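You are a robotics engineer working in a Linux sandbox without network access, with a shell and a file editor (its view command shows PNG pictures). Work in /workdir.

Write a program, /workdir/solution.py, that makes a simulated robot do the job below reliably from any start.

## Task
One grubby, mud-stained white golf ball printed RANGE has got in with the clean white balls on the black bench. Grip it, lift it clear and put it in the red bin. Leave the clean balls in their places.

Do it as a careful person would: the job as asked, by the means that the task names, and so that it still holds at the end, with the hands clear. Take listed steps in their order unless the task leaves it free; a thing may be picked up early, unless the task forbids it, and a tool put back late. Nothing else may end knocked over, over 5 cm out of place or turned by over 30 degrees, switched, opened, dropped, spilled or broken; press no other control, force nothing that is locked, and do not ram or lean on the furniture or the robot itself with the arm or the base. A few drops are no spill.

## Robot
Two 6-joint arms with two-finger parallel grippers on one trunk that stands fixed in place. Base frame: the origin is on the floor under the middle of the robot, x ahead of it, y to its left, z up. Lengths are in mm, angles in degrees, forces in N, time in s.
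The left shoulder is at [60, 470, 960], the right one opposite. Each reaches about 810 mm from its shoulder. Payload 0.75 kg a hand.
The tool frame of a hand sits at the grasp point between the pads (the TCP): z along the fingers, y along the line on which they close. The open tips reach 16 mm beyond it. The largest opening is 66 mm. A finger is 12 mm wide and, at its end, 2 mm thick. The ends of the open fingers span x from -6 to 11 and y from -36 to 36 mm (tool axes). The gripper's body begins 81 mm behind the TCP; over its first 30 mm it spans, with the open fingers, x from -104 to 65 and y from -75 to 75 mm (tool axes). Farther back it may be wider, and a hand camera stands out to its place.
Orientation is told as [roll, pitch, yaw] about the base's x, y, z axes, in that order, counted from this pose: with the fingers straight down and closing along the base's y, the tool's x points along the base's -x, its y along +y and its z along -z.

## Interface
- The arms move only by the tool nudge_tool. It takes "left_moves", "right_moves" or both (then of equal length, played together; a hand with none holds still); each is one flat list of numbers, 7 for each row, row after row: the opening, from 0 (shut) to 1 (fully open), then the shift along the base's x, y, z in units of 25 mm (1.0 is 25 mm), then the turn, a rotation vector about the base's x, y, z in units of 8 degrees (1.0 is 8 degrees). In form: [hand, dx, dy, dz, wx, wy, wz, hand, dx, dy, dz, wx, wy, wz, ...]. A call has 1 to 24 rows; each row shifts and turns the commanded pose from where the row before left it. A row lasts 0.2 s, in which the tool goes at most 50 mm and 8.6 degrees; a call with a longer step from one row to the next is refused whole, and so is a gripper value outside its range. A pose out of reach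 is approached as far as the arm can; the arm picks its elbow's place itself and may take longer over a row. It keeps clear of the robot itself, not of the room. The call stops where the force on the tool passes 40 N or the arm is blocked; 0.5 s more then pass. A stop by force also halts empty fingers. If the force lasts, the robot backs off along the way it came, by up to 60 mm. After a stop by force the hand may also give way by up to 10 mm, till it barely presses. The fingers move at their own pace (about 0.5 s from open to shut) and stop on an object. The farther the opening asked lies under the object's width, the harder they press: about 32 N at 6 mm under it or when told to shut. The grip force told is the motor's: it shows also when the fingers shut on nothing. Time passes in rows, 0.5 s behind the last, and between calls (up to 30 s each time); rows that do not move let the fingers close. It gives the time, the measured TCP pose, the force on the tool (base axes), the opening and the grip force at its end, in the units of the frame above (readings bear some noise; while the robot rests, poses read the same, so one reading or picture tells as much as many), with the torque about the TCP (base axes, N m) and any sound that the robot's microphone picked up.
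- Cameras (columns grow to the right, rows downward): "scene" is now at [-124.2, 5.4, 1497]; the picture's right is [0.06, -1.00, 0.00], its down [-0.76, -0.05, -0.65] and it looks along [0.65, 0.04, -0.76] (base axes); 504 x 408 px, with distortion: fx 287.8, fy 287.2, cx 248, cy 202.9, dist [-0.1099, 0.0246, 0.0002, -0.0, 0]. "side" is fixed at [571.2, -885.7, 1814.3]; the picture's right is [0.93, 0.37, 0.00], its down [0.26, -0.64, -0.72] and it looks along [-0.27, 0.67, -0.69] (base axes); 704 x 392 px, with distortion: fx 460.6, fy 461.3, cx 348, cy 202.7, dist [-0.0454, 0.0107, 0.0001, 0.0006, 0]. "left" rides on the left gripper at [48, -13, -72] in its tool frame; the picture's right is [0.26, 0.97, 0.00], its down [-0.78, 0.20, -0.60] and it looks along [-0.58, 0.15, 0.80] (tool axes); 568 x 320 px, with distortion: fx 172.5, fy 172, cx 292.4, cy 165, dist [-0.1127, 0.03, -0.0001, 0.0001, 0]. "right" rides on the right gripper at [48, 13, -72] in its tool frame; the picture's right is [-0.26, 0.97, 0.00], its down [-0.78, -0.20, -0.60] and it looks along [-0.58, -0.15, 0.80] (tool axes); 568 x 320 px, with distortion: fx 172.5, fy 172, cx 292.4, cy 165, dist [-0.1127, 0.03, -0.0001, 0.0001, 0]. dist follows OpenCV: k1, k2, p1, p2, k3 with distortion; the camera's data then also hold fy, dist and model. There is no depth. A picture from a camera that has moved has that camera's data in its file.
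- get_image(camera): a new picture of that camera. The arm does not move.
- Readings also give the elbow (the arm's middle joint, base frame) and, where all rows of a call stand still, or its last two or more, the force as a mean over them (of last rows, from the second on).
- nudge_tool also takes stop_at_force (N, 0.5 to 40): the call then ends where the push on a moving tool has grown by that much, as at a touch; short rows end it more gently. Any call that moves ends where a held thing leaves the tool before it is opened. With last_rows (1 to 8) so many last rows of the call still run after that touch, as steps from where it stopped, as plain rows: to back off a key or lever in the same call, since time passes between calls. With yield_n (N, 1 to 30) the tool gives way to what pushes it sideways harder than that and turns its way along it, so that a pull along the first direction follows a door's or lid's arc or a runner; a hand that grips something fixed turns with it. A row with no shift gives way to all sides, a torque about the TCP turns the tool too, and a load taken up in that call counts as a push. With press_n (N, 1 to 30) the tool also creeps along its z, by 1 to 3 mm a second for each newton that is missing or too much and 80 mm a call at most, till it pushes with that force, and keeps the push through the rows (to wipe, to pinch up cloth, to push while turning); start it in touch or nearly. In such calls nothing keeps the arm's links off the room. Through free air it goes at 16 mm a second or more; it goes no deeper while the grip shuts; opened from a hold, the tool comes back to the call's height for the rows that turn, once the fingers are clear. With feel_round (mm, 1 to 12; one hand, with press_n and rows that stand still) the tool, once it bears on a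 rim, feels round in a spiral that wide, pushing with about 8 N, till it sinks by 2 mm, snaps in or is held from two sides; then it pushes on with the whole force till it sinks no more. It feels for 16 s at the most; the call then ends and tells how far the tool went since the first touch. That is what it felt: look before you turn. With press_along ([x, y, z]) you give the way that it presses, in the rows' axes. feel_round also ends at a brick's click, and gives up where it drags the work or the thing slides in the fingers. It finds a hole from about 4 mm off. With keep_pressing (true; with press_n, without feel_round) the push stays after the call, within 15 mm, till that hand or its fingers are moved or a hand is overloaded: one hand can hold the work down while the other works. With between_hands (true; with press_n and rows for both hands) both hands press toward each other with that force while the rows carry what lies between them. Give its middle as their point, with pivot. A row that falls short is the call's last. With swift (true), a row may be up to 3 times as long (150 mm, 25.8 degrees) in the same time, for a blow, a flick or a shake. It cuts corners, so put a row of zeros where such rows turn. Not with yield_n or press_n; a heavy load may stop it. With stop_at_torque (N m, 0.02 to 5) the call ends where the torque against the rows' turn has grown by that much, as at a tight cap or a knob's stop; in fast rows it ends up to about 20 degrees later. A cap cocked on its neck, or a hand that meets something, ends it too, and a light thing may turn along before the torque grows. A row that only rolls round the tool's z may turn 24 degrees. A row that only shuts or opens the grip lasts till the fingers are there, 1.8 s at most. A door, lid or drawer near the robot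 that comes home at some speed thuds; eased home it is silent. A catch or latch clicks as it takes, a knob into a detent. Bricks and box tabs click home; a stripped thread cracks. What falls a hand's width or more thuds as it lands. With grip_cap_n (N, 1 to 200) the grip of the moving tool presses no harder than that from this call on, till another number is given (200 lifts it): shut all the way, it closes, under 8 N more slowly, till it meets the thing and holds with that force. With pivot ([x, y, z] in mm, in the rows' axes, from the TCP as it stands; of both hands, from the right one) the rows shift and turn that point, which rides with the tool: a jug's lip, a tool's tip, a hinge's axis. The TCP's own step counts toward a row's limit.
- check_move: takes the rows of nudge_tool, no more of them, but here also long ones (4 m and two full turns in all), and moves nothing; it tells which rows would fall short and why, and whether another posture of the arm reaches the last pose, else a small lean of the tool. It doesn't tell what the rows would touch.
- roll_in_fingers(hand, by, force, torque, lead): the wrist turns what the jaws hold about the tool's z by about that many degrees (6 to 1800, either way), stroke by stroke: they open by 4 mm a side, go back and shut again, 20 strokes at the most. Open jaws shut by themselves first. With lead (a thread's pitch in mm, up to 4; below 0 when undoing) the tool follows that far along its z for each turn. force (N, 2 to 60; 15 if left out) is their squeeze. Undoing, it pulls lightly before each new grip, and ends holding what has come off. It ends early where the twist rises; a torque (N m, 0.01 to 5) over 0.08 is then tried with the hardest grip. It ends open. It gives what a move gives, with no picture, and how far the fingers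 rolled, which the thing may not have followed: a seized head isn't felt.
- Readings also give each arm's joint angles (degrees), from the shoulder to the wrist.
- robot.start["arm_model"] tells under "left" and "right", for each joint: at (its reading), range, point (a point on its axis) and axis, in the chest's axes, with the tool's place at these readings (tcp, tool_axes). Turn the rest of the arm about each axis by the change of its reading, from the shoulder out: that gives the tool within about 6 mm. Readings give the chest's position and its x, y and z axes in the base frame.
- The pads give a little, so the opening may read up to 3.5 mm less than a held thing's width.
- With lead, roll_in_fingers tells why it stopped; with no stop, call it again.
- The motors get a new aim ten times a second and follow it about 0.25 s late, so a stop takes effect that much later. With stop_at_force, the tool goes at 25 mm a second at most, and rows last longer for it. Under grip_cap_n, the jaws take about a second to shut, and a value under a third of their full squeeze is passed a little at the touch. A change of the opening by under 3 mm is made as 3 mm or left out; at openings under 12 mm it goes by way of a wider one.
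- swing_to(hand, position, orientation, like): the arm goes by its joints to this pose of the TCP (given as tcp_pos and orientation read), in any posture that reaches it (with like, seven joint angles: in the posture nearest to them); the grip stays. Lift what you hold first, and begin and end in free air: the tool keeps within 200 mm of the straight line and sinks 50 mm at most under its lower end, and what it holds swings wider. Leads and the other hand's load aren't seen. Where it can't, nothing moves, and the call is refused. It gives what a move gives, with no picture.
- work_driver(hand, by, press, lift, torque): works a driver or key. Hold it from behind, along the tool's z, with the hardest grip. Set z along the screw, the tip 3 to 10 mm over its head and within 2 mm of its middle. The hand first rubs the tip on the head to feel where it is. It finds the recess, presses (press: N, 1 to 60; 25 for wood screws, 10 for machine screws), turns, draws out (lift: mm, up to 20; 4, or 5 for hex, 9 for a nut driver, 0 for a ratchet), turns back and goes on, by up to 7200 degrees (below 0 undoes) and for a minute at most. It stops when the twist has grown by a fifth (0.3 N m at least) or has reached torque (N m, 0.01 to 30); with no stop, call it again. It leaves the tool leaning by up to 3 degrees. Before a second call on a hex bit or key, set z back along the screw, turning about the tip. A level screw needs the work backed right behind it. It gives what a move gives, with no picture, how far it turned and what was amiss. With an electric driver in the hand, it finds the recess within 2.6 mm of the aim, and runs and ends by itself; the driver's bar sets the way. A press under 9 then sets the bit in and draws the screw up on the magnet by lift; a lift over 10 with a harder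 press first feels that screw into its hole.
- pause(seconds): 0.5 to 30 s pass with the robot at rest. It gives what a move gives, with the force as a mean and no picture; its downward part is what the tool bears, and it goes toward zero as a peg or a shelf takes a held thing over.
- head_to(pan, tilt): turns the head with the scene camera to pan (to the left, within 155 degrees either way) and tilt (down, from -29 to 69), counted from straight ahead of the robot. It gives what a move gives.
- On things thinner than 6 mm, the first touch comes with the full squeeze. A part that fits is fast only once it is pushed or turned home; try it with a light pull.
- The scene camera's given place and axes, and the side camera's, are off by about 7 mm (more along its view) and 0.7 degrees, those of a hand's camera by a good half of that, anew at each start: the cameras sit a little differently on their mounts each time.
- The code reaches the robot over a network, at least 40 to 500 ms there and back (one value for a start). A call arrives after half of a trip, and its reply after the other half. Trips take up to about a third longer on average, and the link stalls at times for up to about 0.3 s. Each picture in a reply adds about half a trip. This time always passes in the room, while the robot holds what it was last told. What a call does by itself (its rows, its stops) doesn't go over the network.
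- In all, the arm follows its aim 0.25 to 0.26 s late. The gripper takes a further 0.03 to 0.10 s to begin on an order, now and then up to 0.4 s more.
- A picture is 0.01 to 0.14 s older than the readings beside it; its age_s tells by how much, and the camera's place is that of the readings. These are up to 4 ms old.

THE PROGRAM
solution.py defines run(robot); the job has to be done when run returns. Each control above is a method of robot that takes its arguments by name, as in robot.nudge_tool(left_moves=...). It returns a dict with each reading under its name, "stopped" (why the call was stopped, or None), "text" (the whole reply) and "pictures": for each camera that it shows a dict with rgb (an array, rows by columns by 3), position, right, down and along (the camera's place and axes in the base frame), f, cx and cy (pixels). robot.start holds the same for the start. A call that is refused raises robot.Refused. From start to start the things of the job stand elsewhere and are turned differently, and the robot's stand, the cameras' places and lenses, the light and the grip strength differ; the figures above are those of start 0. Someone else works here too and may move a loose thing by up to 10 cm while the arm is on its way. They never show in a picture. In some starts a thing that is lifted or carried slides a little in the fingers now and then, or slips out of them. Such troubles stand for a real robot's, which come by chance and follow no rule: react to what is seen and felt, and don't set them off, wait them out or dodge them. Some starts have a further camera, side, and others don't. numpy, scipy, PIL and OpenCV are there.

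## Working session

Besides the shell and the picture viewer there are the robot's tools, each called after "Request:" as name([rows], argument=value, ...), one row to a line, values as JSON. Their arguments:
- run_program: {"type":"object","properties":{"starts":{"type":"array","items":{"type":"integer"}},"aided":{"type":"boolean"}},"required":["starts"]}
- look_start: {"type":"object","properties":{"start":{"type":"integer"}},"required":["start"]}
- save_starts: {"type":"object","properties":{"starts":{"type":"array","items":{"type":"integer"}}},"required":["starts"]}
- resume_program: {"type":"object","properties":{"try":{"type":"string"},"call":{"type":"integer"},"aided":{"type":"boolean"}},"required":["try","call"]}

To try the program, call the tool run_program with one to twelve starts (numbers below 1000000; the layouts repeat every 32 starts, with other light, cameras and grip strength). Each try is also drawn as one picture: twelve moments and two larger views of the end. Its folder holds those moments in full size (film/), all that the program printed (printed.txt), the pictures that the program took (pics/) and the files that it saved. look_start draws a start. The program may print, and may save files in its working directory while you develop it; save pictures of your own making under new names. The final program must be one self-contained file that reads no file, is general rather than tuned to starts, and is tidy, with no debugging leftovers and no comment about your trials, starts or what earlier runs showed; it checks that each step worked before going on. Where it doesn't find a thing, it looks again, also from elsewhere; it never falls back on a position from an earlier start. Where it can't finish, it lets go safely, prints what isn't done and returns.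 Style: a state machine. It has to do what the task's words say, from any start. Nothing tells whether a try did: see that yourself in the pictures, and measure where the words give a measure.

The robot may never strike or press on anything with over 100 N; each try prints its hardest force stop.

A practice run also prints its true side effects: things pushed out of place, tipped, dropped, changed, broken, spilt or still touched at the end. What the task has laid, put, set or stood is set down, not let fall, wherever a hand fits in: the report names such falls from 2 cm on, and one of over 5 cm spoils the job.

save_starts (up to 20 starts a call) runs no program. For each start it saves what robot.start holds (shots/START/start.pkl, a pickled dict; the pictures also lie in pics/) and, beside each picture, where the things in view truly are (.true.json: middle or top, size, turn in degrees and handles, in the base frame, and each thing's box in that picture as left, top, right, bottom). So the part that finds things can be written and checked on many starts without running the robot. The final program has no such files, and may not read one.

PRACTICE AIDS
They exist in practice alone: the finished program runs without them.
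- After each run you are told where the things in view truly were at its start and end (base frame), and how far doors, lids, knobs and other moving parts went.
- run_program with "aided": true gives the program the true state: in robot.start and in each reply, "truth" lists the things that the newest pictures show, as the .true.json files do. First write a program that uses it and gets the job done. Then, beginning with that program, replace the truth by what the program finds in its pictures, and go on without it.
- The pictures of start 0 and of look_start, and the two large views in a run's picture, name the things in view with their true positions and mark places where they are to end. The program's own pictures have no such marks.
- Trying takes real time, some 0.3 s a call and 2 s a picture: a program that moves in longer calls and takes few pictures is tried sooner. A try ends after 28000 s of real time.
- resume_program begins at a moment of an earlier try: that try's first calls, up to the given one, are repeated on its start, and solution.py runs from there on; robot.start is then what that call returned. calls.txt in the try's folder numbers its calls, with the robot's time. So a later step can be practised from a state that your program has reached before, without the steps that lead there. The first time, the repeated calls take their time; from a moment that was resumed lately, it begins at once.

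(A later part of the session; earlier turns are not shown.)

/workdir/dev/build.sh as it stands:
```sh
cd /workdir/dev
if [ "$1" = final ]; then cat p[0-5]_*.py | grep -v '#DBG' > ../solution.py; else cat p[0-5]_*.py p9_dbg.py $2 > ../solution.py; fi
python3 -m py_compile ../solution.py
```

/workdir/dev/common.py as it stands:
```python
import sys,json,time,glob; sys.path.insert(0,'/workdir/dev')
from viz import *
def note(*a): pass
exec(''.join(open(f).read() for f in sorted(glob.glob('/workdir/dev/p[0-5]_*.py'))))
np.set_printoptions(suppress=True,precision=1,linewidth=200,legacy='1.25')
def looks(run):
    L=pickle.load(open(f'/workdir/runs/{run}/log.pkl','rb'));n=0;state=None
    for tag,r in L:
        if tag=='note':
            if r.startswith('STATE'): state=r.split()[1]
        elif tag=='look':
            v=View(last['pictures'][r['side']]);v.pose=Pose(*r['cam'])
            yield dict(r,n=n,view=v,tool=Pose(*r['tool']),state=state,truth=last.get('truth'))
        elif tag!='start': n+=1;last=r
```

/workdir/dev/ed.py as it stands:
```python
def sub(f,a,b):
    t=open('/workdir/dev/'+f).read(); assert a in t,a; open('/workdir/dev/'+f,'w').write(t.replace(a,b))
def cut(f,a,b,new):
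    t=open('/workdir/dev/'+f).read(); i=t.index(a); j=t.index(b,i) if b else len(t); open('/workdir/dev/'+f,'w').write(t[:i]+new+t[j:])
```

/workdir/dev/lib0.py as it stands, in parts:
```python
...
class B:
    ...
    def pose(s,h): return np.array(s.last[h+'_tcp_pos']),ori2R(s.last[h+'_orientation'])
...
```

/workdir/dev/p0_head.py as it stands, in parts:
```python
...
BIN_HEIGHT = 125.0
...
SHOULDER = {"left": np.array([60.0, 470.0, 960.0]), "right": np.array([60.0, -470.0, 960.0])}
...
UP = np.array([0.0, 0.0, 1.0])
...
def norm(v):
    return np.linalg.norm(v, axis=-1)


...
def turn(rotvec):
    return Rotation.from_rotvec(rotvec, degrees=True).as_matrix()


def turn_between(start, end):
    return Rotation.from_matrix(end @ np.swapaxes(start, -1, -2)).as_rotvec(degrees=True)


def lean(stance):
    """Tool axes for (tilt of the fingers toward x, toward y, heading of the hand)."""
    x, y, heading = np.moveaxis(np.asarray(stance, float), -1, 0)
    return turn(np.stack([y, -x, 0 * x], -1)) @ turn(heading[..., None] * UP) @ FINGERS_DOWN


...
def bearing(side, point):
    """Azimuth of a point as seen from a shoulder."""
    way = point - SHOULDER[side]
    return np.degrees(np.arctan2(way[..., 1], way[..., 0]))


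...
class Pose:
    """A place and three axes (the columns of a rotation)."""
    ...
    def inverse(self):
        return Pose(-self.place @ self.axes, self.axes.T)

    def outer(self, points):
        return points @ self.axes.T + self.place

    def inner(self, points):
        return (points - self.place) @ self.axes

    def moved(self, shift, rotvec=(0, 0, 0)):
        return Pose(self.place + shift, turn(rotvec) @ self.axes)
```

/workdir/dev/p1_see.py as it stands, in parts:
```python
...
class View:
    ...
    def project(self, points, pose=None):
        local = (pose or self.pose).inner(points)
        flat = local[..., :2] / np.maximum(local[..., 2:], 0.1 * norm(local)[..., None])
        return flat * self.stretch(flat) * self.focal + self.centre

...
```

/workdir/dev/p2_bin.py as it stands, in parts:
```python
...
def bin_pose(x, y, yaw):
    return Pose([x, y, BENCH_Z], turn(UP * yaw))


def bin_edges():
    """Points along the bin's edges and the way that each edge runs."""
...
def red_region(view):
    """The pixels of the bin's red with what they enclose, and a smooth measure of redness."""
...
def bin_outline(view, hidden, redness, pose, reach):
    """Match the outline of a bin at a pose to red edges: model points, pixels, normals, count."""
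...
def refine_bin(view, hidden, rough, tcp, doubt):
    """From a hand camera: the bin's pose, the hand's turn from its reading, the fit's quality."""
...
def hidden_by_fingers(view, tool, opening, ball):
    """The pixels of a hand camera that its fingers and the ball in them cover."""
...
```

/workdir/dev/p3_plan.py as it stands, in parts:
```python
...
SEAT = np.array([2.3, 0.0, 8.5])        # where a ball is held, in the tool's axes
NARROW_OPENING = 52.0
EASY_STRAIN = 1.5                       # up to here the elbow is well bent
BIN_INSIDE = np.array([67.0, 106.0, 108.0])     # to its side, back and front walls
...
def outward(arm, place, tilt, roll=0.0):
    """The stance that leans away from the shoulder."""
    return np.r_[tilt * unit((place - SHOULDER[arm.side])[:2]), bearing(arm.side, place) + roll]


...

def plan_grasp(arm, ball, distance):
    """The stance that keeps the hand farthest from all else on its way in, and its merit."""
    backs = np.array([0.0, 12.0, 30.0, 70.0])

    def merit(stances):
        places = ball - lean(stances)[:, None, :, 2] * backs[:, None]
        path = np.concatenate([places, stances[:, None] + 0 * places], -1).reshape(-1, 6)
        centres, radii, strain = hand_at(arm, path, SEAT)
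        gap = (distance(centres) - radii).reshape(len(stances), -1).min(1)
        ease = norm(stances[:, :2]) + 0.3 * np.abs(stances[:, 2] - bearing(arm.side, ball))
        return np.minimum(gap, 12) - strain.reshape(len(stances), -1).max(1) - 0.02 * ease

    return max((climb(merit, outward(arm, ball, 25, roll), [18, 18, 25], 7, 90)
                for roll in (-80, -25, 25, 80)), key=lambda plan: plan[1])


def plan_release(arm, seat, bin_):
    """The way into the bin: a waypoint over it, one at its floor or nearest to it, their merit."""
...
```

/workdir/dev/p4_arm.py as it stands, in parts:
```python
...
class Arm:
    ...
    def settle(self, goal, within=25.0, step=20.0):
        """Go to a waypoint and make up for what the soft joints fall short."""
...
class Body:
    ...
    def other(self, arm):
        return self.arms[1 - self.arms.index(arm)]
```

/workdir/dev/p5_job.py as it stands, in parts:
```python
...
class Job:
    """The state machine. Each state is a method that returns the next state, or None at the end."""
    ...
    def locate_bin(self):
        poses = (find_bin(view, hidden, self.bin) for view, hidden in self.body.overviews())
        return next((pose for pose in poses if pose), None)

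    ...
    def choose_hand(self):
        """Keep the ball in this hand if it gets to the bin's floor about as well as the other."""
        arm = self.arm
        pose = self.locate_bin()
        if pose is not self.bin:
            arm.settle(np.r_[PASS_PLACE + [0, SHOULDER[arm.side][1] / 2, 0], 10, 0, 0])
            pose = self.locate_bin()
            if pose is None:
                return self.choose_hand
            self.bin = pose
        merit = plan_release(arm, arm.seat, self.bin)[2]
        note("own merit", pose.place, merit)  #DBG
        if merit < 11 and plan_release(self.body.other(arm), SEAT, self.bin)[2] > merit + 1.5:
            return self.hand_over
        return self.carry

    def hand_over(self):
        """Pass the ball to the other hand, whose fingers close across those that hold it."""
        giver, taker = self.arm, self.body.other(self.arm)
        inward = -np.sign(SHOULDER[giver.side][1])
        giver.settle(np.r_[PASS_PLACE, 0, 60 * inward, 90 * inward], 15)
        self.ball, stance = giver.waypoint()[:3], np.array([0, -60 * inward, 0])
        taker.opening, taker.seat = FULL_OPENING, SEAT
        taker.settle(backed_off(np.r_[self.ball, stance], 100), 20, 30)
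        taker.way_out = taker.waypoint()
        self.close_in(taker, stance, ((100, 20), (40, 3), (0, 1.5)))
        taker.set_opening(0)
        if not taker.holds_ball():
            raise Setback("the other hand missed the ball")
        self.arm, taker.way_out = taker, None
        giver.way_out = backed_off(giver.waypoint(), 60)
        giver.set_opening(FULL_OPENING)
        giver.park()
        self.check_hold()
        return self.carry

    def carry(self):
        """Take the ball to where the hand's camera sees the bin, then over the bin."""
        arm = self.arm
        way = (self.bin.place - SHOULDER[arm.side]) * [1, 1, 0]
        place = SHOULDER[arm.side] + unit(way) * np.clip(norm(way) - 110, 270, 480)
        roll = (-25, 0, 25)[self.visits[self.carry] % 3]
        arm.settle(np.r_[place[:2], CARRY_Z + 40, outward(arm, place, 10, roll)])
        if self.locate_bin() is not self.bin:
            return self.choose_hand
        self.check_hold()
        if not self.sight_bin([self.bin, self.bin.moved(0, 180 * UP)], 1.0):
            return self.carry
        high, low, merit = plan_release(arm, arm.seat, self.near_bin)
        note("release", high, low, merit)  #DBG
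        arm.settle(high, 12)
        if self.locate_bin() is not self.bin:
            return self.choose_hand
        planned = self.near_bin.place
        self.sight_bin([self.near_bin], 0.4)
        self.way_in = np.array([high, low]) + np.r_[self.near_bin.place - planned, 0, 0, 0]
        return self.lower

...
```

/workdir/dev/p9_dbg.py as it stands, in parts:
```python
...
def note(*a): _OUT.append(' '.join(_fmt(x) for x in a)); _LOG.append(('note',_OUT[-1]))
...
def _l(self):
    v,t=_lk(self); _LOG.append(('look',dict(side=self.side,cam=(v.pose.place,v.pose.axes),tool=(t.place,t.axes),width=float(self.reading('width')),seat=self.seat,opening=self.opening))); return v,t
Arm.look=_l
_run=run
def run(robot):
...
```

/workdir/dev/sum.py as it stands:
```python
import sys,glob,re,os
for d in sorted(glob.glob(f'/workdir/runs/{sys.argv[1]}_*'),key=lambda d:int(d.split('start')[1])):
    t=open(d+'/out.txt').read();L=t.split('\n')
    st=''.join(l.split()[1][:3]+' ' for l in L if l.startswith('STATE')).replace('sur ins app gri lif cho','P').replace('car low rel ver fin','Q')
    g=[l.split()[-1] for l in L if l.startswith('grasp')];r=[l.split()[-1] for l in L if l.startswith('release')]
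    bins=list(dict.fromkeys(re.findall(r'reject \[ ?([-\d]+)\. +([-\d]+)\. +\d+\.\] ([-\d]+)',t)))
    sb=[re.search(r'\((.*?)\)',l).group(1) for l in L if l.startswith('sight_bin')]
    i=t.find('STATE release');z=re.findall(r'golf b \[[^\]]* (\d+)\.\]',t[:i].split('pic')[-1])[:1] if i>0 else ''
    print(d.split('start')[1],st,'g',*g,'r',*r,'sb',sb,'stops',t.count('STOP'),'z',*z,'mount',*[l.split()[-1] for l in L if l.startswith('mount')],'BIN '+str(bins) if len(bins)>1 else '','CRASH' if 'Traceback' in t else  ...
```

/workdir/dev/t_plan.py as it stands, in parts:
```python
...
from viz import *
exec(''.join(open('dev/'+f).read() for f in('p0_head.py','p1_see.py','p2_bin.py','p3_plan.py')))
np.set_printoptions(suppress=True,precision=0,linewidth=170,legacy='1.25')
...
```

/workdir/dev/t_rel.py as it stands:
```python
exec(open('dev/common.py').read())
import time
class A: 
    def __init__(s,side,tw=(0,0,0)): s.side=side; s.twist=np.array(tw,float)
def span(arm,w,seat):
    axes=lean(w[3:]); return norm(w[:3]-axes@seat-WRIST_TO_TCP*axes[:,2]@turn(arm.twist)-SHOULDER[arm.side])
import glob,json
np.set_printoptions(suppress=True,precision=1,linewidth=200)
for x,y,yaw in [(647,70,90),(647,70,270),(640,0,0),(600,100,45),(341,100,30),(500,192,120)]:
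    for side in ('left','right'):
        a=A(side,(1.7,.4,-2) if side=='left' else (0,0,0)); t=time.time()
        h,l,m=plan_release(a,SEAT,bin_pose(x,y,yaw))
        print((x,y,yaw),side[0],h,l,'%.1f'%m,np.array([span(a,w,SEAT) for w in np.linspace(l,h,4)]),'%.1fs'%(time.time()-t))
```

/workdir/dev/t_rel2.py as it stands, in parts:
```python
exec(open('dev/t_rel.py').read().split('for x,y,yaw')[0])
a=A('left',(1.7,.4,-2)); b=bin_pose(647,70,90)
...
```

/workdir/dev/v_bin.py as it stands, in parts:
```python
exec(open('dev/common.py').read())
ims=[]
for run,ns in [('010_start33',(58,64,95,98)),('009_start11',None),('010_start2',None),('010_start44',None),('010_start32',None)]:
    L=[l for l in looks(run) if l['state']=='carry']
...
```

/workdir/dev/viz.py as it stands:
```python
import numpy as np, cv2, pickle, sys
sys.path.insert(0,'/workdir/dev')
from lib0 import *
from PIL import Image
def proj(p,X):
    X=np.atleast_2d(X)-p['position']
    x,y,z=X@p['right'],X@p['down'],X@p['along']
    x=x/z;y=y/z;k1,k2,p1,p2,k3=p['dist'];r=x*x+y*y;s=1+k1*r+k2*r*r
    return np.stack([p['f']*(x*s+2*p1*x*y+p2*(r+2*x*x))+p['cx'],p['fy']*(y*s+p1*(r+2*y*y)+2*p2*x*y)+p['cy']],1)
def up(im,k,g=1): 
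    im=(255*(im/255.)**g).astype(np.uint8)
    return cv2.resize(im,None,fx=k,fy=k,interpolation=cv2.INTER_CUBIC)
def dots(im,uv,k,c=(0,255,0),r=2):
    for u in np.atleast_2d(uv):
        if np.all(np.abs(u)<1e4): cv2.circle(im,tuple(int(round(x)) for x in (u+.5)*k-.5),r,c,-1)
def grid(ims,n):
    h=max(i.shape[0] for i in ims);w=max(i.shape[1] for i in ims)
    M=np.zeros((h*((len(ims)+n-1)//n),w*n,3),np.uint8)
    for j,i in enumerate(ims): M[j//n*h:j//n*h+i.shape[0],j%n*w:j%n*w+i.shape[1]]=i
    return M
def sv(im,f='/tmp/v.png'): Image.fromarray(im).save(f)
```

View /tmp/v.png

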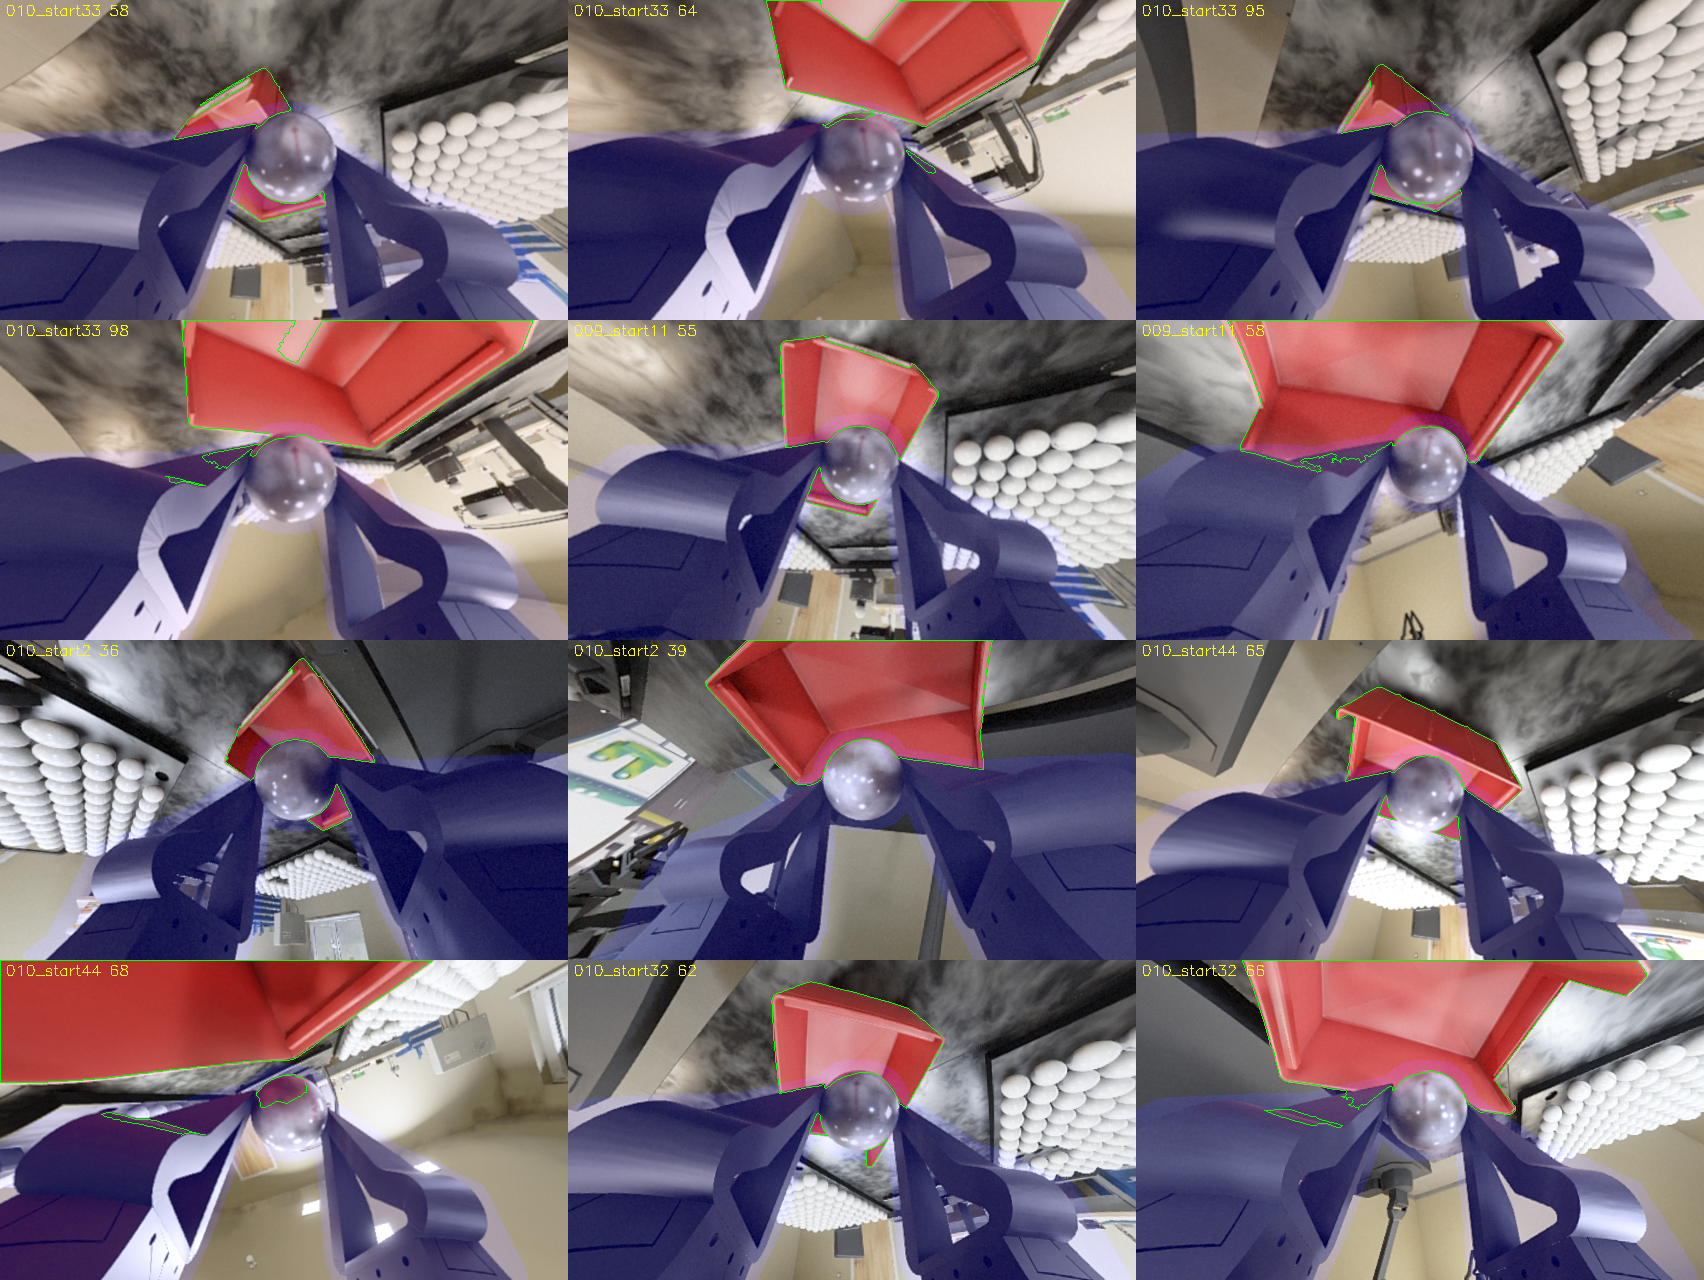

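```bash
cd /workdir && python3 - <<'E'
exec(open('dev/ed.py').read())
sub('p3_plan.py','''def plan_grasp(''','''def viewpoint(arm, bin_, heading, distance):
    """A waypoint from which the hand's camera sees the whole bin past the ball that it holds."""
    middle = bin_.outer(UP * BIN_HEIGHT * 0.6)
    tilt = np.interp(norm(middle - SHOULDER[arm.side]), [300, 500, 750], [0, 20, 45])
    stance = np.r_[outward(arm, middle, tilt)[:2], heading]
    aim = arm.mount.outer(distance * PAST_THE_BALL)
    return np.r_[middle - lean(stance) @ (aim - arm.seat), stance]


def plan_grasp(''')
sub('p3_plan.py','''NARROW_OPENING = 52.0
''','''PAST_THE_BALL = np.array([0, -0.52, 0.85])      # the free line of sight, in a hand camera's axes
NARROW_OPENING = 52.0
''')
cut('p5_job.py','''        merit = plan_release(arm, arm.seat, self.bin)[2]''','''    def hand_over''','''        *self.way_in, merit = plan_release(arm, arm.seat, self.bin)
        note("own merit", pose.place, merit)  #DBG
        if merit < 11:
            *other_way, other_merit = plan_release(self.body.other(arm), SEAT, self.bin)
            if other_merit > merit + 1.5:
                self.way_in = other_way
                return self.hand_over
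        return self.carry

''')
cut('p5_job.py','''        way = (self.bin.place - SHOULDER''','''        if self.locate_bin() is not self.bin:''','''        heading = self.way_in[0][5] + (-15, 0, 15)[self.visits[self.carry] % 3]
        arm.settle(viewpoint(arm, self.bin, heading, 330))
''')
sub('p9_dbg.py',"opening=self.opening)))","opening=self.opening,twist=self.twist.copy())))")
sub('p9_dbg.py',"_run=run","""_sb=Job.sight_bin
def _sbb(self,*a):
    _LOG.append(('bin',(self.bin.place,self.bin.axes))); return _sb(self,*a)
Job.sight_bin=_sbb
_run=run""")
sub('common.py',"        elif tag=='look':","        elif tag=='bin': scene_bin=Pose(*r)\n        elif tag=='look':")
sub('common.py',"n=0;state=None","n=0;state=None;scene_bin=None")
sub('common.py',"truth=last.get('truth'))","truth=last.get('truth'),bin=scene_bin);scene_bin=None")
E
sh dev/build.sh; cat > /tmp/t.py <<'E'
exec(open('dev/t_rel.py').read().split('for x,y,yaw')[0])
l=[l for l in looks('010_start33') if l['state']=='carry'][0]
a=A('left');a.mount=l['tool'].inverse()@l['view'].pose;a.seat=SEAT
for x,y in [(300,350),(341,192),(341,33),(450,80),(570,80),(647,70),(700,0)]:
  for r in (-90,0,90):
    b=bin_pose(x,y,0);w=viewpoint(a,b,bearing('left',b.place)+r,330);print(x,y,r,w,span(a,w,SEAT).round())
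E
python3 /tmp/t.py
```

```text
300 350 -90 [ 294.   334.3 1224.2    0.    -0.  -116.6] 545.0
300 350 0 [ 315.7  344.  1224.2    0.    -0.   -26.6] 553.0
300 350 90 [ 306.   365.7 1224.2    0.    -0.    63.4] 543.0
341 192 -90 [ 301.   208.1 1221.     6.8   -6.7 -134.7] 567.0
341 192 0 [ 324.5  210.7 1223.5    6.8   -6.7  -44.7] 579.0
341 192 90 [ 322.2  234.1 1220.5    6.8   -6.7   45.3] 564.0
341 33 -90 [ 277.3  101.1 1206.7   11.9  -18.5 -147.3] 562.0
341 33 0 [ 300.3   99.3 1212.3   11.9  -18.5  -57.3] 577.0
341 33 90 [ 303.8  121.8 1205.5   11.9  -18.5   32.7] 560.0
450 80 -90 [ 364.3  142.1 1201.2   17.8  -17.8 -135. ] 560.0
450 80 0 [ 386.9  145.4 1207.6   17.8  -17.8  -45. ] 575.0
450 80 90 [ 385.8  167.8 1199.8   17.8  -17.8   45. ] 557.0
570 80 -90 [ 449.6  151.  1182.    27.2  -20.8 -127.4] 552.0
570 80 0 [ 470.7  158.  1190.5   27.2  -20.8  -37.4] 569.0
570 80 90 [ 467.8  179.2 1180.1   27.2  -20.8   52.6] 549.0
647 70 -90 [ 503.4  147.6 1164.    33.9  -23.1 -124.3] 548.0
647 70 0 [ 523.1  156.4 1173.9   33.9  -23.1  -34.3] 565.0
647 70 90 [ 520.2  176.7 1161.8   33.9  -23.1   55.7] 544.0
700 0 -90 [ 549.    90.1 1152.4   36.3  -26.6 -126.3] 582.0
700 0 0 [ 568.5   98.6 1163.    36.3  -26.6  -36.3] 598.0
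700 0 90 [ 566.9  118.5 1150.    36.3  -26.6   53.7] 578.0
```

```bash
cd /workdir && sed -i 's/\[300, 500, 750\], \[0, 20, 45\]/[280, 780], [3, 53]/' dev/p3_plan.py && python3 /tmp/t.py | awk '{print $1,$2,$3,$NF}' | tr '\n' ';'; sh dev/build.sh
```

```text
300 350 -90 533.0;300 350 0 541.0;300 350 90 531.0;341 192 -90 538.0;341 192 0 551.0;341 192 90 536.0;341 33 -90 527.0;341 33 0 543.0;341 33 90 524.0;450 80 -90 523.0;450 80 0 539.0;450 80 90 520.0;570 80 -90 513.0;570 80 0 530.0;570 80 90 510.0;647 70 -90 508.0;647 70 0 525.0;647 70 90 504.0;700 0 -90 520.0;700 0 0 536.0;700 0 90 516.0;
```

Request:
run_program(starts=[33,11,2,44,32,41,13,19], aided=true)

```text
start 33: the program ran to its end; ended at 166 s after 96 calls; force stops 0; side effects: none; picture: runs/011_start33/film.png
truly, at the start (base frame, mm): golf ball middle [661.0, -208.0, 945.0], turned 92.0 degrees; reject bin middle [572.0, 80.0, 962.0], turned -87.0 degrees; golf ball middle [661.0, -465.0, 945.0], turned 5.0 degrees; golf ball middle [661.0, 487.0, 945.0], turned -124.0 degrees; golf ball middle [661.0, 436.0, 945.0], turned 41.0 degrees; golf ball middle [661.0, -516.0, 945.0], turned 119.0 degrees; golf ball middle [661.0, -413.0, 945.0], turned -52.0 degrees; golf ball middle [661.0, 539.0, 945.0], turned 48.0 degrees; golf ball middle [661.0, 385.0, 945.0], turned -161.0 degrees; golf ball middle [661.0, -567.0, 945.0], turned -130.0 degrees; golf ball middle [661.0, -362.0, 945.0], turned 159.0 degrees; golf ball middle [661.0, 590.0, 945.0], turned 90.0 degrees; golf ball middle [661.0, 333.0, 945.0], turned -79.0 degrees; golf ball middle [661.0, -619.0, 945.0], turned 88.0 degrees; golf ball middle [661.0, -311.0, 945.0], turned 146.0 degrees
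truly, at the end (base frame, mm): golf ball middle [543.0, 52.0, 925.0], turned 130.0 degrees; reject bin middle [570.0, 82.0, 963.0], turned -87.0 degrees; golf ball middle [661.0, 487.0, 945.0], turned -124.0 degrees; golf ball middle [661.0, -465.0, 945.0], turned 5.0 degrees; golf ball middle [661.0, 436.0, 945.0], turned 41.0 degrees; golf ball middle [661.0, -516.0, 945.0], turned 119.0 degrees; golf ball middle [661.0, 539.0, 945.0], turned 48.0 degrees; golf ball middle [661.0, -413.0, 945.0], turned -52.0 degrees; golf ball middle [661.0, 385.0, 945.0], turned -161.0 degrees; golf ball middle [661.0, -567.0, 945.0], turned -130.0 degrees; golf ball middle [661.0, 590.0, 945.0], turned 90.0 degrees
Done: the stained ball lies in the red bin.

start 11: the program ran to its end; ended at 149 s after 98 calls; force stops 0; side effects: none; picture: runs/011_start11/film.png
truly, at the start (base frame, mm): golf ball middle [611.0, -208.0, 945.0], turned 92.0 degrees; reject bin middle [523.0, 144.0, 962.0], turned -122.0 degrees; golf ball middle [611.0, -465.0, 945.0], turned 5.0 degrees; golf ball middle [611.0, 487.0, 945.0], turned -124.0 degrees; golf ball middle [611.0, 436.0, 945.0], turned 41.0 degrees; golf ball middle [611.0, -516.0, 945.0], turned 119.0 degrees; golf ball middle [611.0, -413.0, 945.0], turned -52.0 degrees; golf ball middle [611.0, 539.0, 945.0], turned 48.0 degrees; golf ball middle [611.0, 385.0, 945.0], turned -161.0 degrees; golf ball middle [611.0, -567.0, 945.0], turned -130.0 degrees; golf ball middle [611.0, -362.0, 945.0], turned 159.0 degrees; golf ball middle [611.0, 590.0, 945.0], turned 90.0 degrees; golf ball middle [611.0, 333.0, 945.0], turned -79.0 degrees; golf ball middle [611.0, -619.0, 945.0], turned 88.0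 degrees; golf ball middle [611.0, -311.0, 945.0], turned 146.0 degrees; golf ball middle [611.0, 642.0, 945.0], turned -77.0 degrees
truly, at the end (base frame, mm): golf ball middle [513.0, 133.0, 925.0], turned 78.0 degrees; reject bin middle [523.0, 144.0, 963.0], turned -122.0 degrees; golf ball middle [611.0, 487.0, 945.0], turned -124.0 degrees; golf ball middle [611.0, -465.0, 945.0], turned 5.0 degrees; golf ball middle [611.0, -516.0, 945.0], turned 119.0 degrees; golf ball middle [611.0, 436.0, 945.0], turned 41.0 degrees; golf ball middle [611.0, 539.0, 945.0], turned 48.0 degrees; golf ball middle [611.0, -413.0, 945.0], turned -52.0 degrees; golf ball middle [611.0, -567.0, 945.0], turned -130.0 degrees; golf ball middle [611.0, 385.0, 945.0], turned -161.0 degrees; golf ball middle [611.0, 590.0, 945.0], turned 90.0 degrees; golf ball middle [611.0, -362.0, 945.0], turned 159.0 degrees; golf ball middle [611.0, -619.0, 945.0], turned 88.0 degrees; golf ball middle [611.0, 333.0, 945.0], turned -79.0 degrees; golf ball middle [611.0, 642.0, 945.0], turned -77.0 degrees; golf ball middle [611.0, -311.0, 945.0], turned 146.0 degrees
Done: the stained ball lies in the red bin.

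start 2: the program ran to its end; ended at 107 s after 69 calls; force stops 0; side effects: none; picture: runs/011_start2/film.png
truly, at the start (base frame, mm): golf ball middle [611.0, -158.0, 945.0], turned 92.0 degrees; reject bin middle [341.0, 33.0, 962.0], turned -4.0 degrees; golf ball middle [611.0, -466.0, 945.0], turned 119.0 degrees; golf ball middle [611.0, 486.0, 945.0], turned 41.0 degrees; golf ball middle [611.0, 435.0, 945.0], turned -161.0 degrees; golf ball middle [611.0, -517.0, 945.0], turned -130.0 degrees; golf ball middle [611.0, -415.0, 945.0], turned 5.0 degrees; golf ball middle [611.0, 537.0, 945.0], turned -124.0 degrees; golf ball middle [611.0, 383.0, 945.0], turned -79.0 degrees; golf ball middle [611.0, -569.0, 945.0], turned 88.0 degrees; golf ball middle [611.0, -363.0, 945.0], turned -52.0 degrees; golf ball middle [611.0, 589.0, 945.0], turned 48.0 degrees; golf ball middle [611.0, -620.0, 945.0], turned 103.0 degrees; golf ball middle [611.0, -312.0, 945.0], turned 159.0 degrees; golf ball middle [611.0, 640.0, 945.0], turned 90.0 degrees; golf ball middle [662.0, -466.0, 945.0], turned 27.0 degrees
truly, at the end (base frame, mm): golf ball middle [368.0, -12.0, 925.0], turned 36.0 degrees; reject bin middle [341.0, 33.0, 962.0], turned -4.0 degrees; golf ball middle [611.0, 486.0, 945.0], turned 41.0 degrees; golf ball middle [611.0, 435.0, 945.0], turned -161.0 degrees; golf ball middle [611.0, 537.0, 945.0], turned -124.0 degrees; golf ball middle [611.0, 383.0, 945.0], turned -79.0 degrees; golf ball middle [611.0, -466.0, 945.0], turned 119.0 degrees; golf ball middle [611.0, -517.0, 945.0], turned -130.0 degrees; golf ball middle [611.0, 589.0, 945.0], turned 48.0 degrees; golf ball middle [611.0, -415.0, 945.0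], turned 5.0 degrees; golf ball middle [611.0, -569.0, 945.0], turned 88.0 degrees; golf ball middle [611.0, -363.0, 945.0], turned -52.0 degrees; golf ball middle [611.0, 640.0, 945.0], turned 90.0 degrees; golf ball middle [611.0, -620.0, 945.0], turned 103.0 degrees; golf ball middle [662.0, 486.0, 945.0], turned 142.0 degrees; golf ball middle [662.0, 435.0, 945.0], turned 140.0 degrees
Done: the stained ball lies in the red bin.

start 44: the program ran to its end; ended at 186 s after 105 calls; force stops 0; side effects: none; picture: runs/011_start44/film.png
truly, at the start (base frame, mm): golf ball middle [661.0, -308.0, 945.0], turned 92.0 degrees; reject bin middle [472.0, 61.0, 962.0], turned -59.0 degrees; golf ball middle [661.0, 490.0, 945.0], turned 90.0 degrees; golf ball middle [661.0, 439.0, 945.0], turned 48.0 degrees; golf ball middle [661.0, 542.0, 945.0], turned -77.0 degrees; golf ball middle [661.0, 387.0, 945.0], turned -124.0 degrees; golf ball middle [661.0, 593.0, 945.0], turned -55.0 degrees; golf ball middle [661.0, 336.0, 945.0], turned 41.0 degrees
truly, at the end (base frame, mm): golf ball middle [498.0, 45.0, 925.0], turned -171.0 degrees; reject bin middle [472.0, 61.0, 962.0], turned -59.0 degrees; golf ball middle [661.0, -462.0, 945.0], turned 159.0 degrees; golf ball middle [661.0, -513.0, 945.0], turned -52.0 degrees; golf ball middle [661.0, 490.0, 945.0], turned 90.0 degrees; golf ball middle [661.0, 439.0, 945.0], turned 48.0 degrees; golf ball middle [661.0, -411.0, 945.0], turned 146.0 degrees; golf ball middle [661.0, 542.0, 945.0], turned -77.0 degrees; golf ball middle [661.0, -565.0, 945.0], turned 5.0 degrees; golf ball middle [661.0, 387.0, 945.0], turned -124.0 degrees
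Done: the stained ball lies in the red bin.

start 32: the program ran to its end; ended at 169 s after 86 calls; force stops 0; side effects: none; picture: runs/011_start32/film.png
truly, at the start (base frame, mm): golf ball middle [611.0, -208.0, 945.0], turned 92.0 degrees; reject bin middle [440.0, 81.0, 962.0], turned 44.0 degrees; golf ball middle [611.0, 487.0, 945.0], turned -124.0 degrees; golf ball middle [611.0, 436.0, 945.0], turned 41.0 degrees; golf ball middle [611.0, 539.0, 945.0], turned 48.0 degrees; golf ball middle [611.0, 385.0, 945.0], turned -161.0 degrees; golf ball middle [611.0, 590.0, 945.0], turned 90.0 degrees; golf ball middle [611.0, 333.0, 945.0], turned -79.0 degrees; golf ball middle [611.0, 642.0, 945.0], turned -77.0 degrees; golf ball middle [611.0, -259.0, 945.0], turned -128.0 degrees; golf ball middle [662.0, 487.0, 945.0], turned 46.0 degrees; golf ball middle [662.0, 436.0, 945.0], turned 142.0 degrees; golf ball middle [611.0, -311.0, 945.0], turned 146.0 degrees; golf ball middle [662.0, 539.0, 945.0], turned -170.0 degrees; golf ball middle [662.0, 385.0, 945.0], turned 140.0 degrees; golf ball middle [611.0, 693.0, 945.0], turned -55.0 degrees
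truly, at the end (base frame, mm): golf ball middle [412.0, 59.0, 925.0], turned 71.0 degrees; reject bin middle [440.0, 81.0, 962.0], turned 44.0 degrees; golf ball middle [611.0, 487.0, 945.0], turned -124.0 degrees; golf ball middle [611.0, -465.0, 945.0], turned 5.0 degrees; golf ball middle [611.0, 436.0, 945.0], turned 41.0 degrees; golf ball middle [611.0, -516.0, 945.0], turned 119.0 degrees; golf ball middle [611.0, 539.0, 945.0], turned 48.0 degrees; golf ball middle [611.0, -413.0, 945.0], turned -52.0 degrees; golf ball middle [611.0, 385.0, 945.0], turned -161.0 degrees; golf ball middle [611.0, -567.0, 945.0], turned -130.0 degrees; golf ball middle [611.0, 590.0, 945.0], turned 90.0 degrees; golf ball middle [611.0, -362.0, 945.0], turned 159.0 degrees; golf ball middle [611.0, 333.0, 945.0], turned -79.0 degrees; golf ball middle [611.0, -619.0, 945.0], turned 88.0 degrees; golf ball middle [611.0, 642.0, 945.0], turned -77.0 degrees; golf ball middle [611.0, -311.0, 945.0], turned 146.0 degrees
Done: the stained ball lies in the red bin.

start 41: the program ran to its end; ended at 170 s after 93 calls; force stops 0; side effects: none; picture: runs/011_start41/film.png
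truly, at the start (base frame, mm): golf ball middle [611.0, -208.0, 945.0], turned 92.0 degrees; reject bin middle [410.0, 68.0, 962.0], turned -124.0 degrees; golf ball middle [611.0, 487.0, 945.0], turned -124.0 degrees; golf ball middle [611.0, 436.0, 945.0], turned 41.0 degrees; golf ball middle [611.0, 539.0, 945.0], turned 48.0 degrees; golf ball middle [611.0, 385.0, 945.0], turned -161.0 degrees; golf ball middle [611.0, 590.0, 945.0], turned 90.0 degrees; golf ball middle [611.0, 333.0, 945.0], turned -79.0 degrees; golf ball middle [611.0, 642.0, 945.0], turned -77.0 degrees; golf ball middle [611.0, -259.0, 945.0], turned -128.0 degrees; golf ball middle [662.0, 487.0, 945.0], turned 46.0 degrees; golf ball middle [662.0, 436.0, 945.0], turned 142.0 degrees; golf ball middle [662.0, 539.0, 945.0], turned -170.0 degrees; golf ball middle [662.0, 385.0, 945.0], turned 140.0 degrees; golf ball middle [611.0, -311.0, 945.0], turned 146.0 degrees; golf ball middle [662.0, 590.0, 945.0], turned -139.0 degrees
truly, at the end (base frame, mm): golf ball middle [364.0, 65.0, 925.0], turned 78.0 degrees; reject bin middle [410.0, 68.0, 962.0], turned -124.0 degrees; golf ball middle [611.0, 487.0, 945.0], turned -124.0 degrees; golf ball middle [611.0, 436.0, 945.0], turned 41.0 degrees; golf ball middle [611.0, -465.0, 945.0], turned 5.0 degrees; golf ball middle [611.0, 539.0, 945.0], turned 48.0 degrees; golf ball middle [611.0, -516.0, 945.0], turned 119.0 degrees; golf ball middle [611.0, -413.0, 945.0], turned -52.0 degrees; golf ball middle [611.0, 385.0, 945.0], turned -161.0 degrees; golf ball middle [611.0, -567.0, 945.0], turned -130.0 degrees; golf ball middle [611.0, 590.0, 945.0], turned 90.0 degrees; golf ball middle [611.0, -362.0, 945.0], turned 159.0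 degrees; golf ball middle [611.0, 333.0, 945.0], turned -79.0 degrees; golf ball middle [611.0, -619.0, 945.0], turned 88.0 degrees; golf ball middle [611.0, 642.0, 945.0], turned -77.0 degrees; golf ball middle [611.0, -311.0, 945.0], turned 146.0 degrees
Done: the stained ball lies in the red bin.

start 13: the program ran to its end; ended at 206 s after 117 calls; force stops 10, the hardest at 40 N; side effects: none; picture: runs/011_start13/film.png
truly, at the start (base frame, mm): golf ball middle [611.0, -158.0, 945.0], turned 92.0 degrees; reject bin middle [647.0, 70.0, 962.0], turned 90.0 degrees; golf ball middle [611.0, 486.0, 945.0], turned 41.0 degrees; golf ball middle [611.0, -466.0, 945.0], turned 119.0 degrees; golf ball middle [611.0, 435.0, 945.0], turned -161.0 degrees; golf ball middle [611.0, -517.0, 945.0], turned -130.0 degrees; golf ball middle [611.0, -415.0, 945.0], turned 5.0 degrees; golf ball middle [611.0, 537.0, 945.0], turned -124.0 degrees; golf ball middle [611.0, 383.0, 945.0], turned -79.0 degrees; golf ball middle [611.0, -569.0, 945.0], turned 88.0 degrees; golf ball middle [611.0, -363.0, 945.0], turned -52.0 degrees; golf ball middle [611.0, 589.0, 945.0], turned 48.0 degrees; golf ball middle [611.0, -620.0, 945.0], turned 103.0 degrees; golf ball middle [611.0, -312.0, 945.0], turned 159.0 degrees; golf ball middle [611.0, 640.0, 945.0], turned 90.0 degrees; golf ball middle [662.0, 486.0, 945.0], turned 142.0 degrees
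truly, at the end (base frame, mm): golf ball middle [697.0, 63.0, 925.0], turned 136.0 degrees; reject bin middle [639.0, 85.0, 962.0], turned 88.0 degrees; golf ball middle [611.0, 486.0, 945.0], turned 41.0 degrees; golf ball middle [611.0, 435.0, 945.0], turned -161.0 degrees; golf ball middle [611.0, 537.0, 945.0], turned -124.0 degrees; golf ball middle [611.0, 383.0, 945.0], turned -79.0 degrees; golf ball middle [611.0, -466.0, 945.0], turned 119.0 degrees; golf ball middle [611.0, -517.0, 945.0], turned -130.0 degrees; golf ball middle [611.0, -415.0, 945.0], turned 5.0 degrees; golf ball middle [611.0, 589.0, 945.0], turned 48.0 degrees; golf ball middle [611.0, -569.0, 945.0], turned 88.0 degrees; golf ball middle [611.0, -363.0, 945.0], turned -52.0 degrees; golf ball middle [611.0, 640.0, 945.0], turned 90.0 degrees; golf ball middle [611.0, -620.0, 945.0], turned 103.0 degrees; golf ball middle [662.0, 486.0, 945.0], turned 142.0 degrees; golf ball middle [662.0, 435.0, 945.0], turned 140.0 degrees
Done: the stained ball lies in the red bin.

start 19: the program ran to its end; ended at 196 s after 96 calls; force stops 0; side effects: none; picture: runs/011_start19/film.png
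truly, at the start (base frame, mm): golf ball middle [611.0, -208.0, 945.0], turned 92.0 degrees; reject bin middle [405.0, 19.0, 962.0], turned 67.0 degrees; golf ball middle [611.0, 487.0, 945.0], turned -124.0 degrees; golf ball middle [611.0, 436.0, 945.0], turned 41.0 degrees; golf ball middle [611.0, 539.0, 945.0], turned 48.0 degrees; golf ball middle [611.0, 385.0, 945.0], turned -161.0 degrees; golf ball middle [611.0, 590.0, 945.0], turned 90.0 degrees; golf ball middle [611.0, 333.0, 945.0], turned -79.0 degrees; golf ball middle [611.0, 642.0, 945.0], turned -77.0 degrees; golf ball middle [611.0, -259.0, 945.0], turned -128.0 degrees; golf ball middle [662.0, 487.0, 945.0], turned 46.0 degrees; golf ball middle [662.0, 436.0, 945.0], turned 142.0 degrees; golf ball middle [611.0, -311.0, 945.0], turned 146.0 degrees; golf ball middle [662.0, 539.0, 945.0], turned -170.0 degrees; golf ball middle [662.0, 385.0, 945.0], turned 140.0 degrees; golf ball middle [662.0, 590.0, 945.0], turned -139.0 degrees
truly, at the end (base frame, mm): golf ball middle [407.0, -20.0, 925.0], turned 105.0 degrees; reject bin middle [405.0, 19.0, 962.0], turned 67.0 degrees; golf ball middle [611.0, -465.0, 945.0], turned 5.0 degrees; golf ball middle [611.0, -516.0, 945.0], turned 119.0 degrees; golf ball middle [611.0, 487.0, 945.0], turned -124.0 degrees; golf ball middle [611.0, 436.0, 945.0], turned 41.0 degrees; golf ball middle [611.0, -413.0, 945.0], turned -52.0 degrees; golf ball middle [611.0, 539.0, 945.0], turned 48.0 degrees; golf ball middle [611.0, -567.0, 945.0], turned -130.0 degrees; golf ball middle [611.0, 385.0, 945.0], turned -161.0 degrees; golf ball middle [611.0, -362.0, 945.0], turned 159.0 degrees; golf ball middle [611.0, 590.0, 945.0], turned 90.0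 degrees; golf ball middle [611.0, -619.0, 945.0], turned 88.0 degrees; golf ball middle [611.0, 333.0, 945.0], turned -79.0 degrees; golf ball middle [611.0, -311.0, 945.0], turned 146.0 degrees; golf ball middle [611.0, 642.0, 945.0], turned -77.0 degrees
Done: the stained ball lies in the red bin.
```

```bash
cd /workdir && python3 dev/sum.py 011; cat > dev/e_bin.py <<'E'
exec(open('dev/common.py').read())
import os
ims=[]
for d in sorted(sum((glob.glob(f'runs/{a}*') for a in sys.argv[1:]),[])):
    run=os.path.basename(d);L=[l for l in looks(run) if l['bin'] is not None]
    tw=None
    for k,l in enumerate(L[:2]):
        v=l['view'];T=l['tool'];mount=T.inverse()@v.pose
        raw=T.moved(0,-l['twist'])
        if tw is None: tw=l['twist'];guess=l['bin']
        T=raw.moved(0,tw);v.pose=T@mount
        hid=hidden_by_fingers(v,T,l['width'],l['seat'])
        bt=l['truth'][1];B=bin_pose(*bt['centre'][:2],bt['yaw']);ball=np.array(l['truth'][0]['centre'])
        N=[]
        def note(*a): N.append(a)
        pose,err,q=refine_bin(v,hid,guess,T.place,(1,.4)[k])
        if k==0: print(run,'scene err',guess.place-B.place,turn_between(B.axes,guess.axes)[2].round(1),'flip %.2f'%refine_bin(v,hid,guess.moved(0,180*UP),T.place,1)[2])
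        tw=turn_between(np.eye(3),turn(err)@turn(tw));guess=pose;T=raw.moved(0,tw);v.pose=T@mount
        print('   ',l['n'],'ov %.2f met %.2f q %.2f'%(N[0][1],N[0][2],q),'bin err',pose.place-B.place,'ball in bin err',pose.inner(T.outer(l['seat']))-B.inner(ball),'read err',T.outer(l['seat'])-ball,'tw',tw)
        im=up((v.rgb+hid[...,None]*np.array([0,0,40])).clip(0,255),1,.7)
        dots(im,v.project(pose.outer(bin_edges()[0])),1,(0,255,255),0);dots(im,bin_outline(v,hid,red_region(v)[1],pose,2.5)[1],1,r=1)
        cv2.putText(im,run+' '+str(l['n']),(5,15),0,.5,(255,255,0));ims.append(im[:190])
sv(grid(ims[:18],3))
E
python3 dev/e_bin.py 011
```

```text
2 P Q  g 4.33 r 13.54 sb ['0.97 0.63', '0.99'] stops 0 z 925 mount 0.92  
11 P han Q  g 4.93 r 13.21 sb ['0.00 0.54', '0.00'] stops 0 z 930 mount 0.95 0.91  
13 P han car low rel ver sur ins fin  g 2.65 r 6.82 sb ['0.91 0.59', '0.97'] stops 10 z 925 mount 0.92 0.91 BIN [('647', '70', '90'), ('646', '71', '90'), ('639', '85', '88')] 
19 P han Q  g 5.84 r 12.43 sb ['0.92 0.69', '0.51'] stops 0 z 931 mount 0.93 0.78 0.80 0.79 0.85  
32 P han Q  g 5.30 r 13.01 sb ['0.89 0.76', '0.74'] stops 0 z 925 mount 0.95 0.96  
33 P han Q  g 1.82 r 10.93 sb ['0.77 0.56', '0.95'] stops 0 z 925 mount 0.90 0.93 BIN [('572', '80', '-87'), ('570', '82', '-87')] 
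41 P han Q  g 4.25 r 13.75 sb ['0.94 0.56', '0.91'] stops 0 z 927 mount 0.98 0.88  
44 P han Q  g 5.21 r 10.41 sb ['0.95 0.42', '0.00'] stops 0 z 925 mount 0.95 0.94  
011_start11 scene err [21.6  6.3  0. ] -1.7 flip 0.54
    63 ov 0.98 met 0.86 q 0.00 bin err [-17.2  15.5 -21.1] ball in bin err [ 1.1 22.7 15.2] read err [ 2.9  4.8 -5.8] tw [0.  4.7 0.5]
    67 ov 0.96 met 0.23 q 0.00 bin err [-14.6  14.6 -13.2] ball in bin err [ 0.7 20.3  7.5] read err [ 1.8  3.1 -5.7] tw [ 4.2  3.1 -1.2]
011_start13 scene err [13.6  1.   0. ] -0.4 flip 0.59
    54 ov 0.92 met 0.99 q 0.91 bin err [-3.3 22.4 -1.2] ball in bin err [-22.5  -1.4   6.5] read err [-1.2  0.7  5.4] tw [ 7.6  0.5 -0.1]
    57 ov 0.99 met 0.97 q 0.97 bin err [1.  8.9 3.8] ball in bin err [-6.7  3.6  3.4] read err [-2.7  1.9  7.2] tw [ 7.1 -0.5 -1.2]
011_start19 scene err [-2.4 12.   0. ] -0.0 flip 0.69
    63 ov 0.96 met 0.97 q 0.92 bin err [-2.7 -7.   3.3] ball in bin err [ 6.6 -2.  -4.6] read err [ 1.8 -1.6 -1.3] tw [-2.8  1.  -3.5]
    67 ov 0.99 met 0.51 q 0.51 bin err [-1.7 -6.7  3.3] ball in bin err [ 2.8 -0.3 -3.2] read err [-0.3 -4.2  0.2] tw [-2.9  1.1 -3.4]
011_start2 scene err [ 9.9 -7.2  0. ] -0.2 flip 0.63
    34 ov 0.98 met 0.99 q 0.97 bin err [  3.1 -16.8  -3.8] ball in bin err [-4.3 17.6  2.8] read err [-0.3  1.2 -1. ] tw [-3.5 -1.3 -1.2]
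    38 ov 0.99 met 1.00 q 0.99 bin err [ 0.8 -6.7 -2.1] ball in bin err [-0.9  7.4  1.5] read err [ 0.2  0.7 -0.5] tw [-2.4 -0.4 -0.8]
011_start32 scene err [ 7.2 -7.2  0. ] 1.3 flip 0.76
    51 ov 0.99 met 0.91 q 0.89 bin err [-11.    6.4  -1.8] ball in bin err [10.9 -7.4 -1.1] read err [ 0.   7.4 -2.9] tw [ 2.3 -2.7  0.9]
    55 ov 0.97 met 0.76 q 0.74 bin err [-6.4  3.7  4.7] ball in bin err [ 5.6 -0.4 -0.3] read err [-2.4  6.1  4.4] tw [ 1.5 -4.1 -0.7]
011_start33 scene err [10.2  5.5  0. ] -0.1 flip 0.56
    59 ov 0.96 met 0.80 q 0.77 bin err [-17.5  -5.   -4.8] ball in bin err [-4.2 16.4  5.9] read err [-1.1  0.3  1.1] tw [ 4.6 -0.5 -4.1]
    63 ov 0.97 met 0.98 q 0.95 bin err [-0.6  0.8 -1.8] ball in bin err [-2.9  3.3  2.5] read err [2.4 4.1 0.7] tw [ 3.6 -2.7 -3.3]
011_start41 scene err [21.6 -6.2  0. ] -0.4 flip 0.56
    59 ov 0.96 met 0.98 q 0.94 bin err [-5.6 -3.6  2.7] ball in bin err [-2.5  4.  -2.8] read err [-0.5 -3.4 -0.2] tw [-1.6  1.9  0.1]
    63 ov 0.99 met 0.92 q 0.91 bin err [-1.6 -2.6  1. ] ball in bin err [ 0.6  1.5 -1.2] read err [-0.7 -3.7 -0.2] tw [-0.5  0.9  0.6]
011_start44 scene err [ 19. -11.   0.] 2.2 flip 0.42
    70 ov 1.00 met 0.95 q 0.95 bin err [ 8.1  3.8 -0.3] ball in bin err [-0.9 -2.3 -2.2] read err [ 2.9  0.9 -2.4] tw [-0.4 -3.1 -1.8]
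    74 ov 0.99 met 0.97 q 0.00 bin err [ 9.  -3.   0.1] ball in bin err [-4.7 -7.1  3.2] read err [ 1.3 -1.6  3.4] tw [ 2.6  1.5 -1.5]
```

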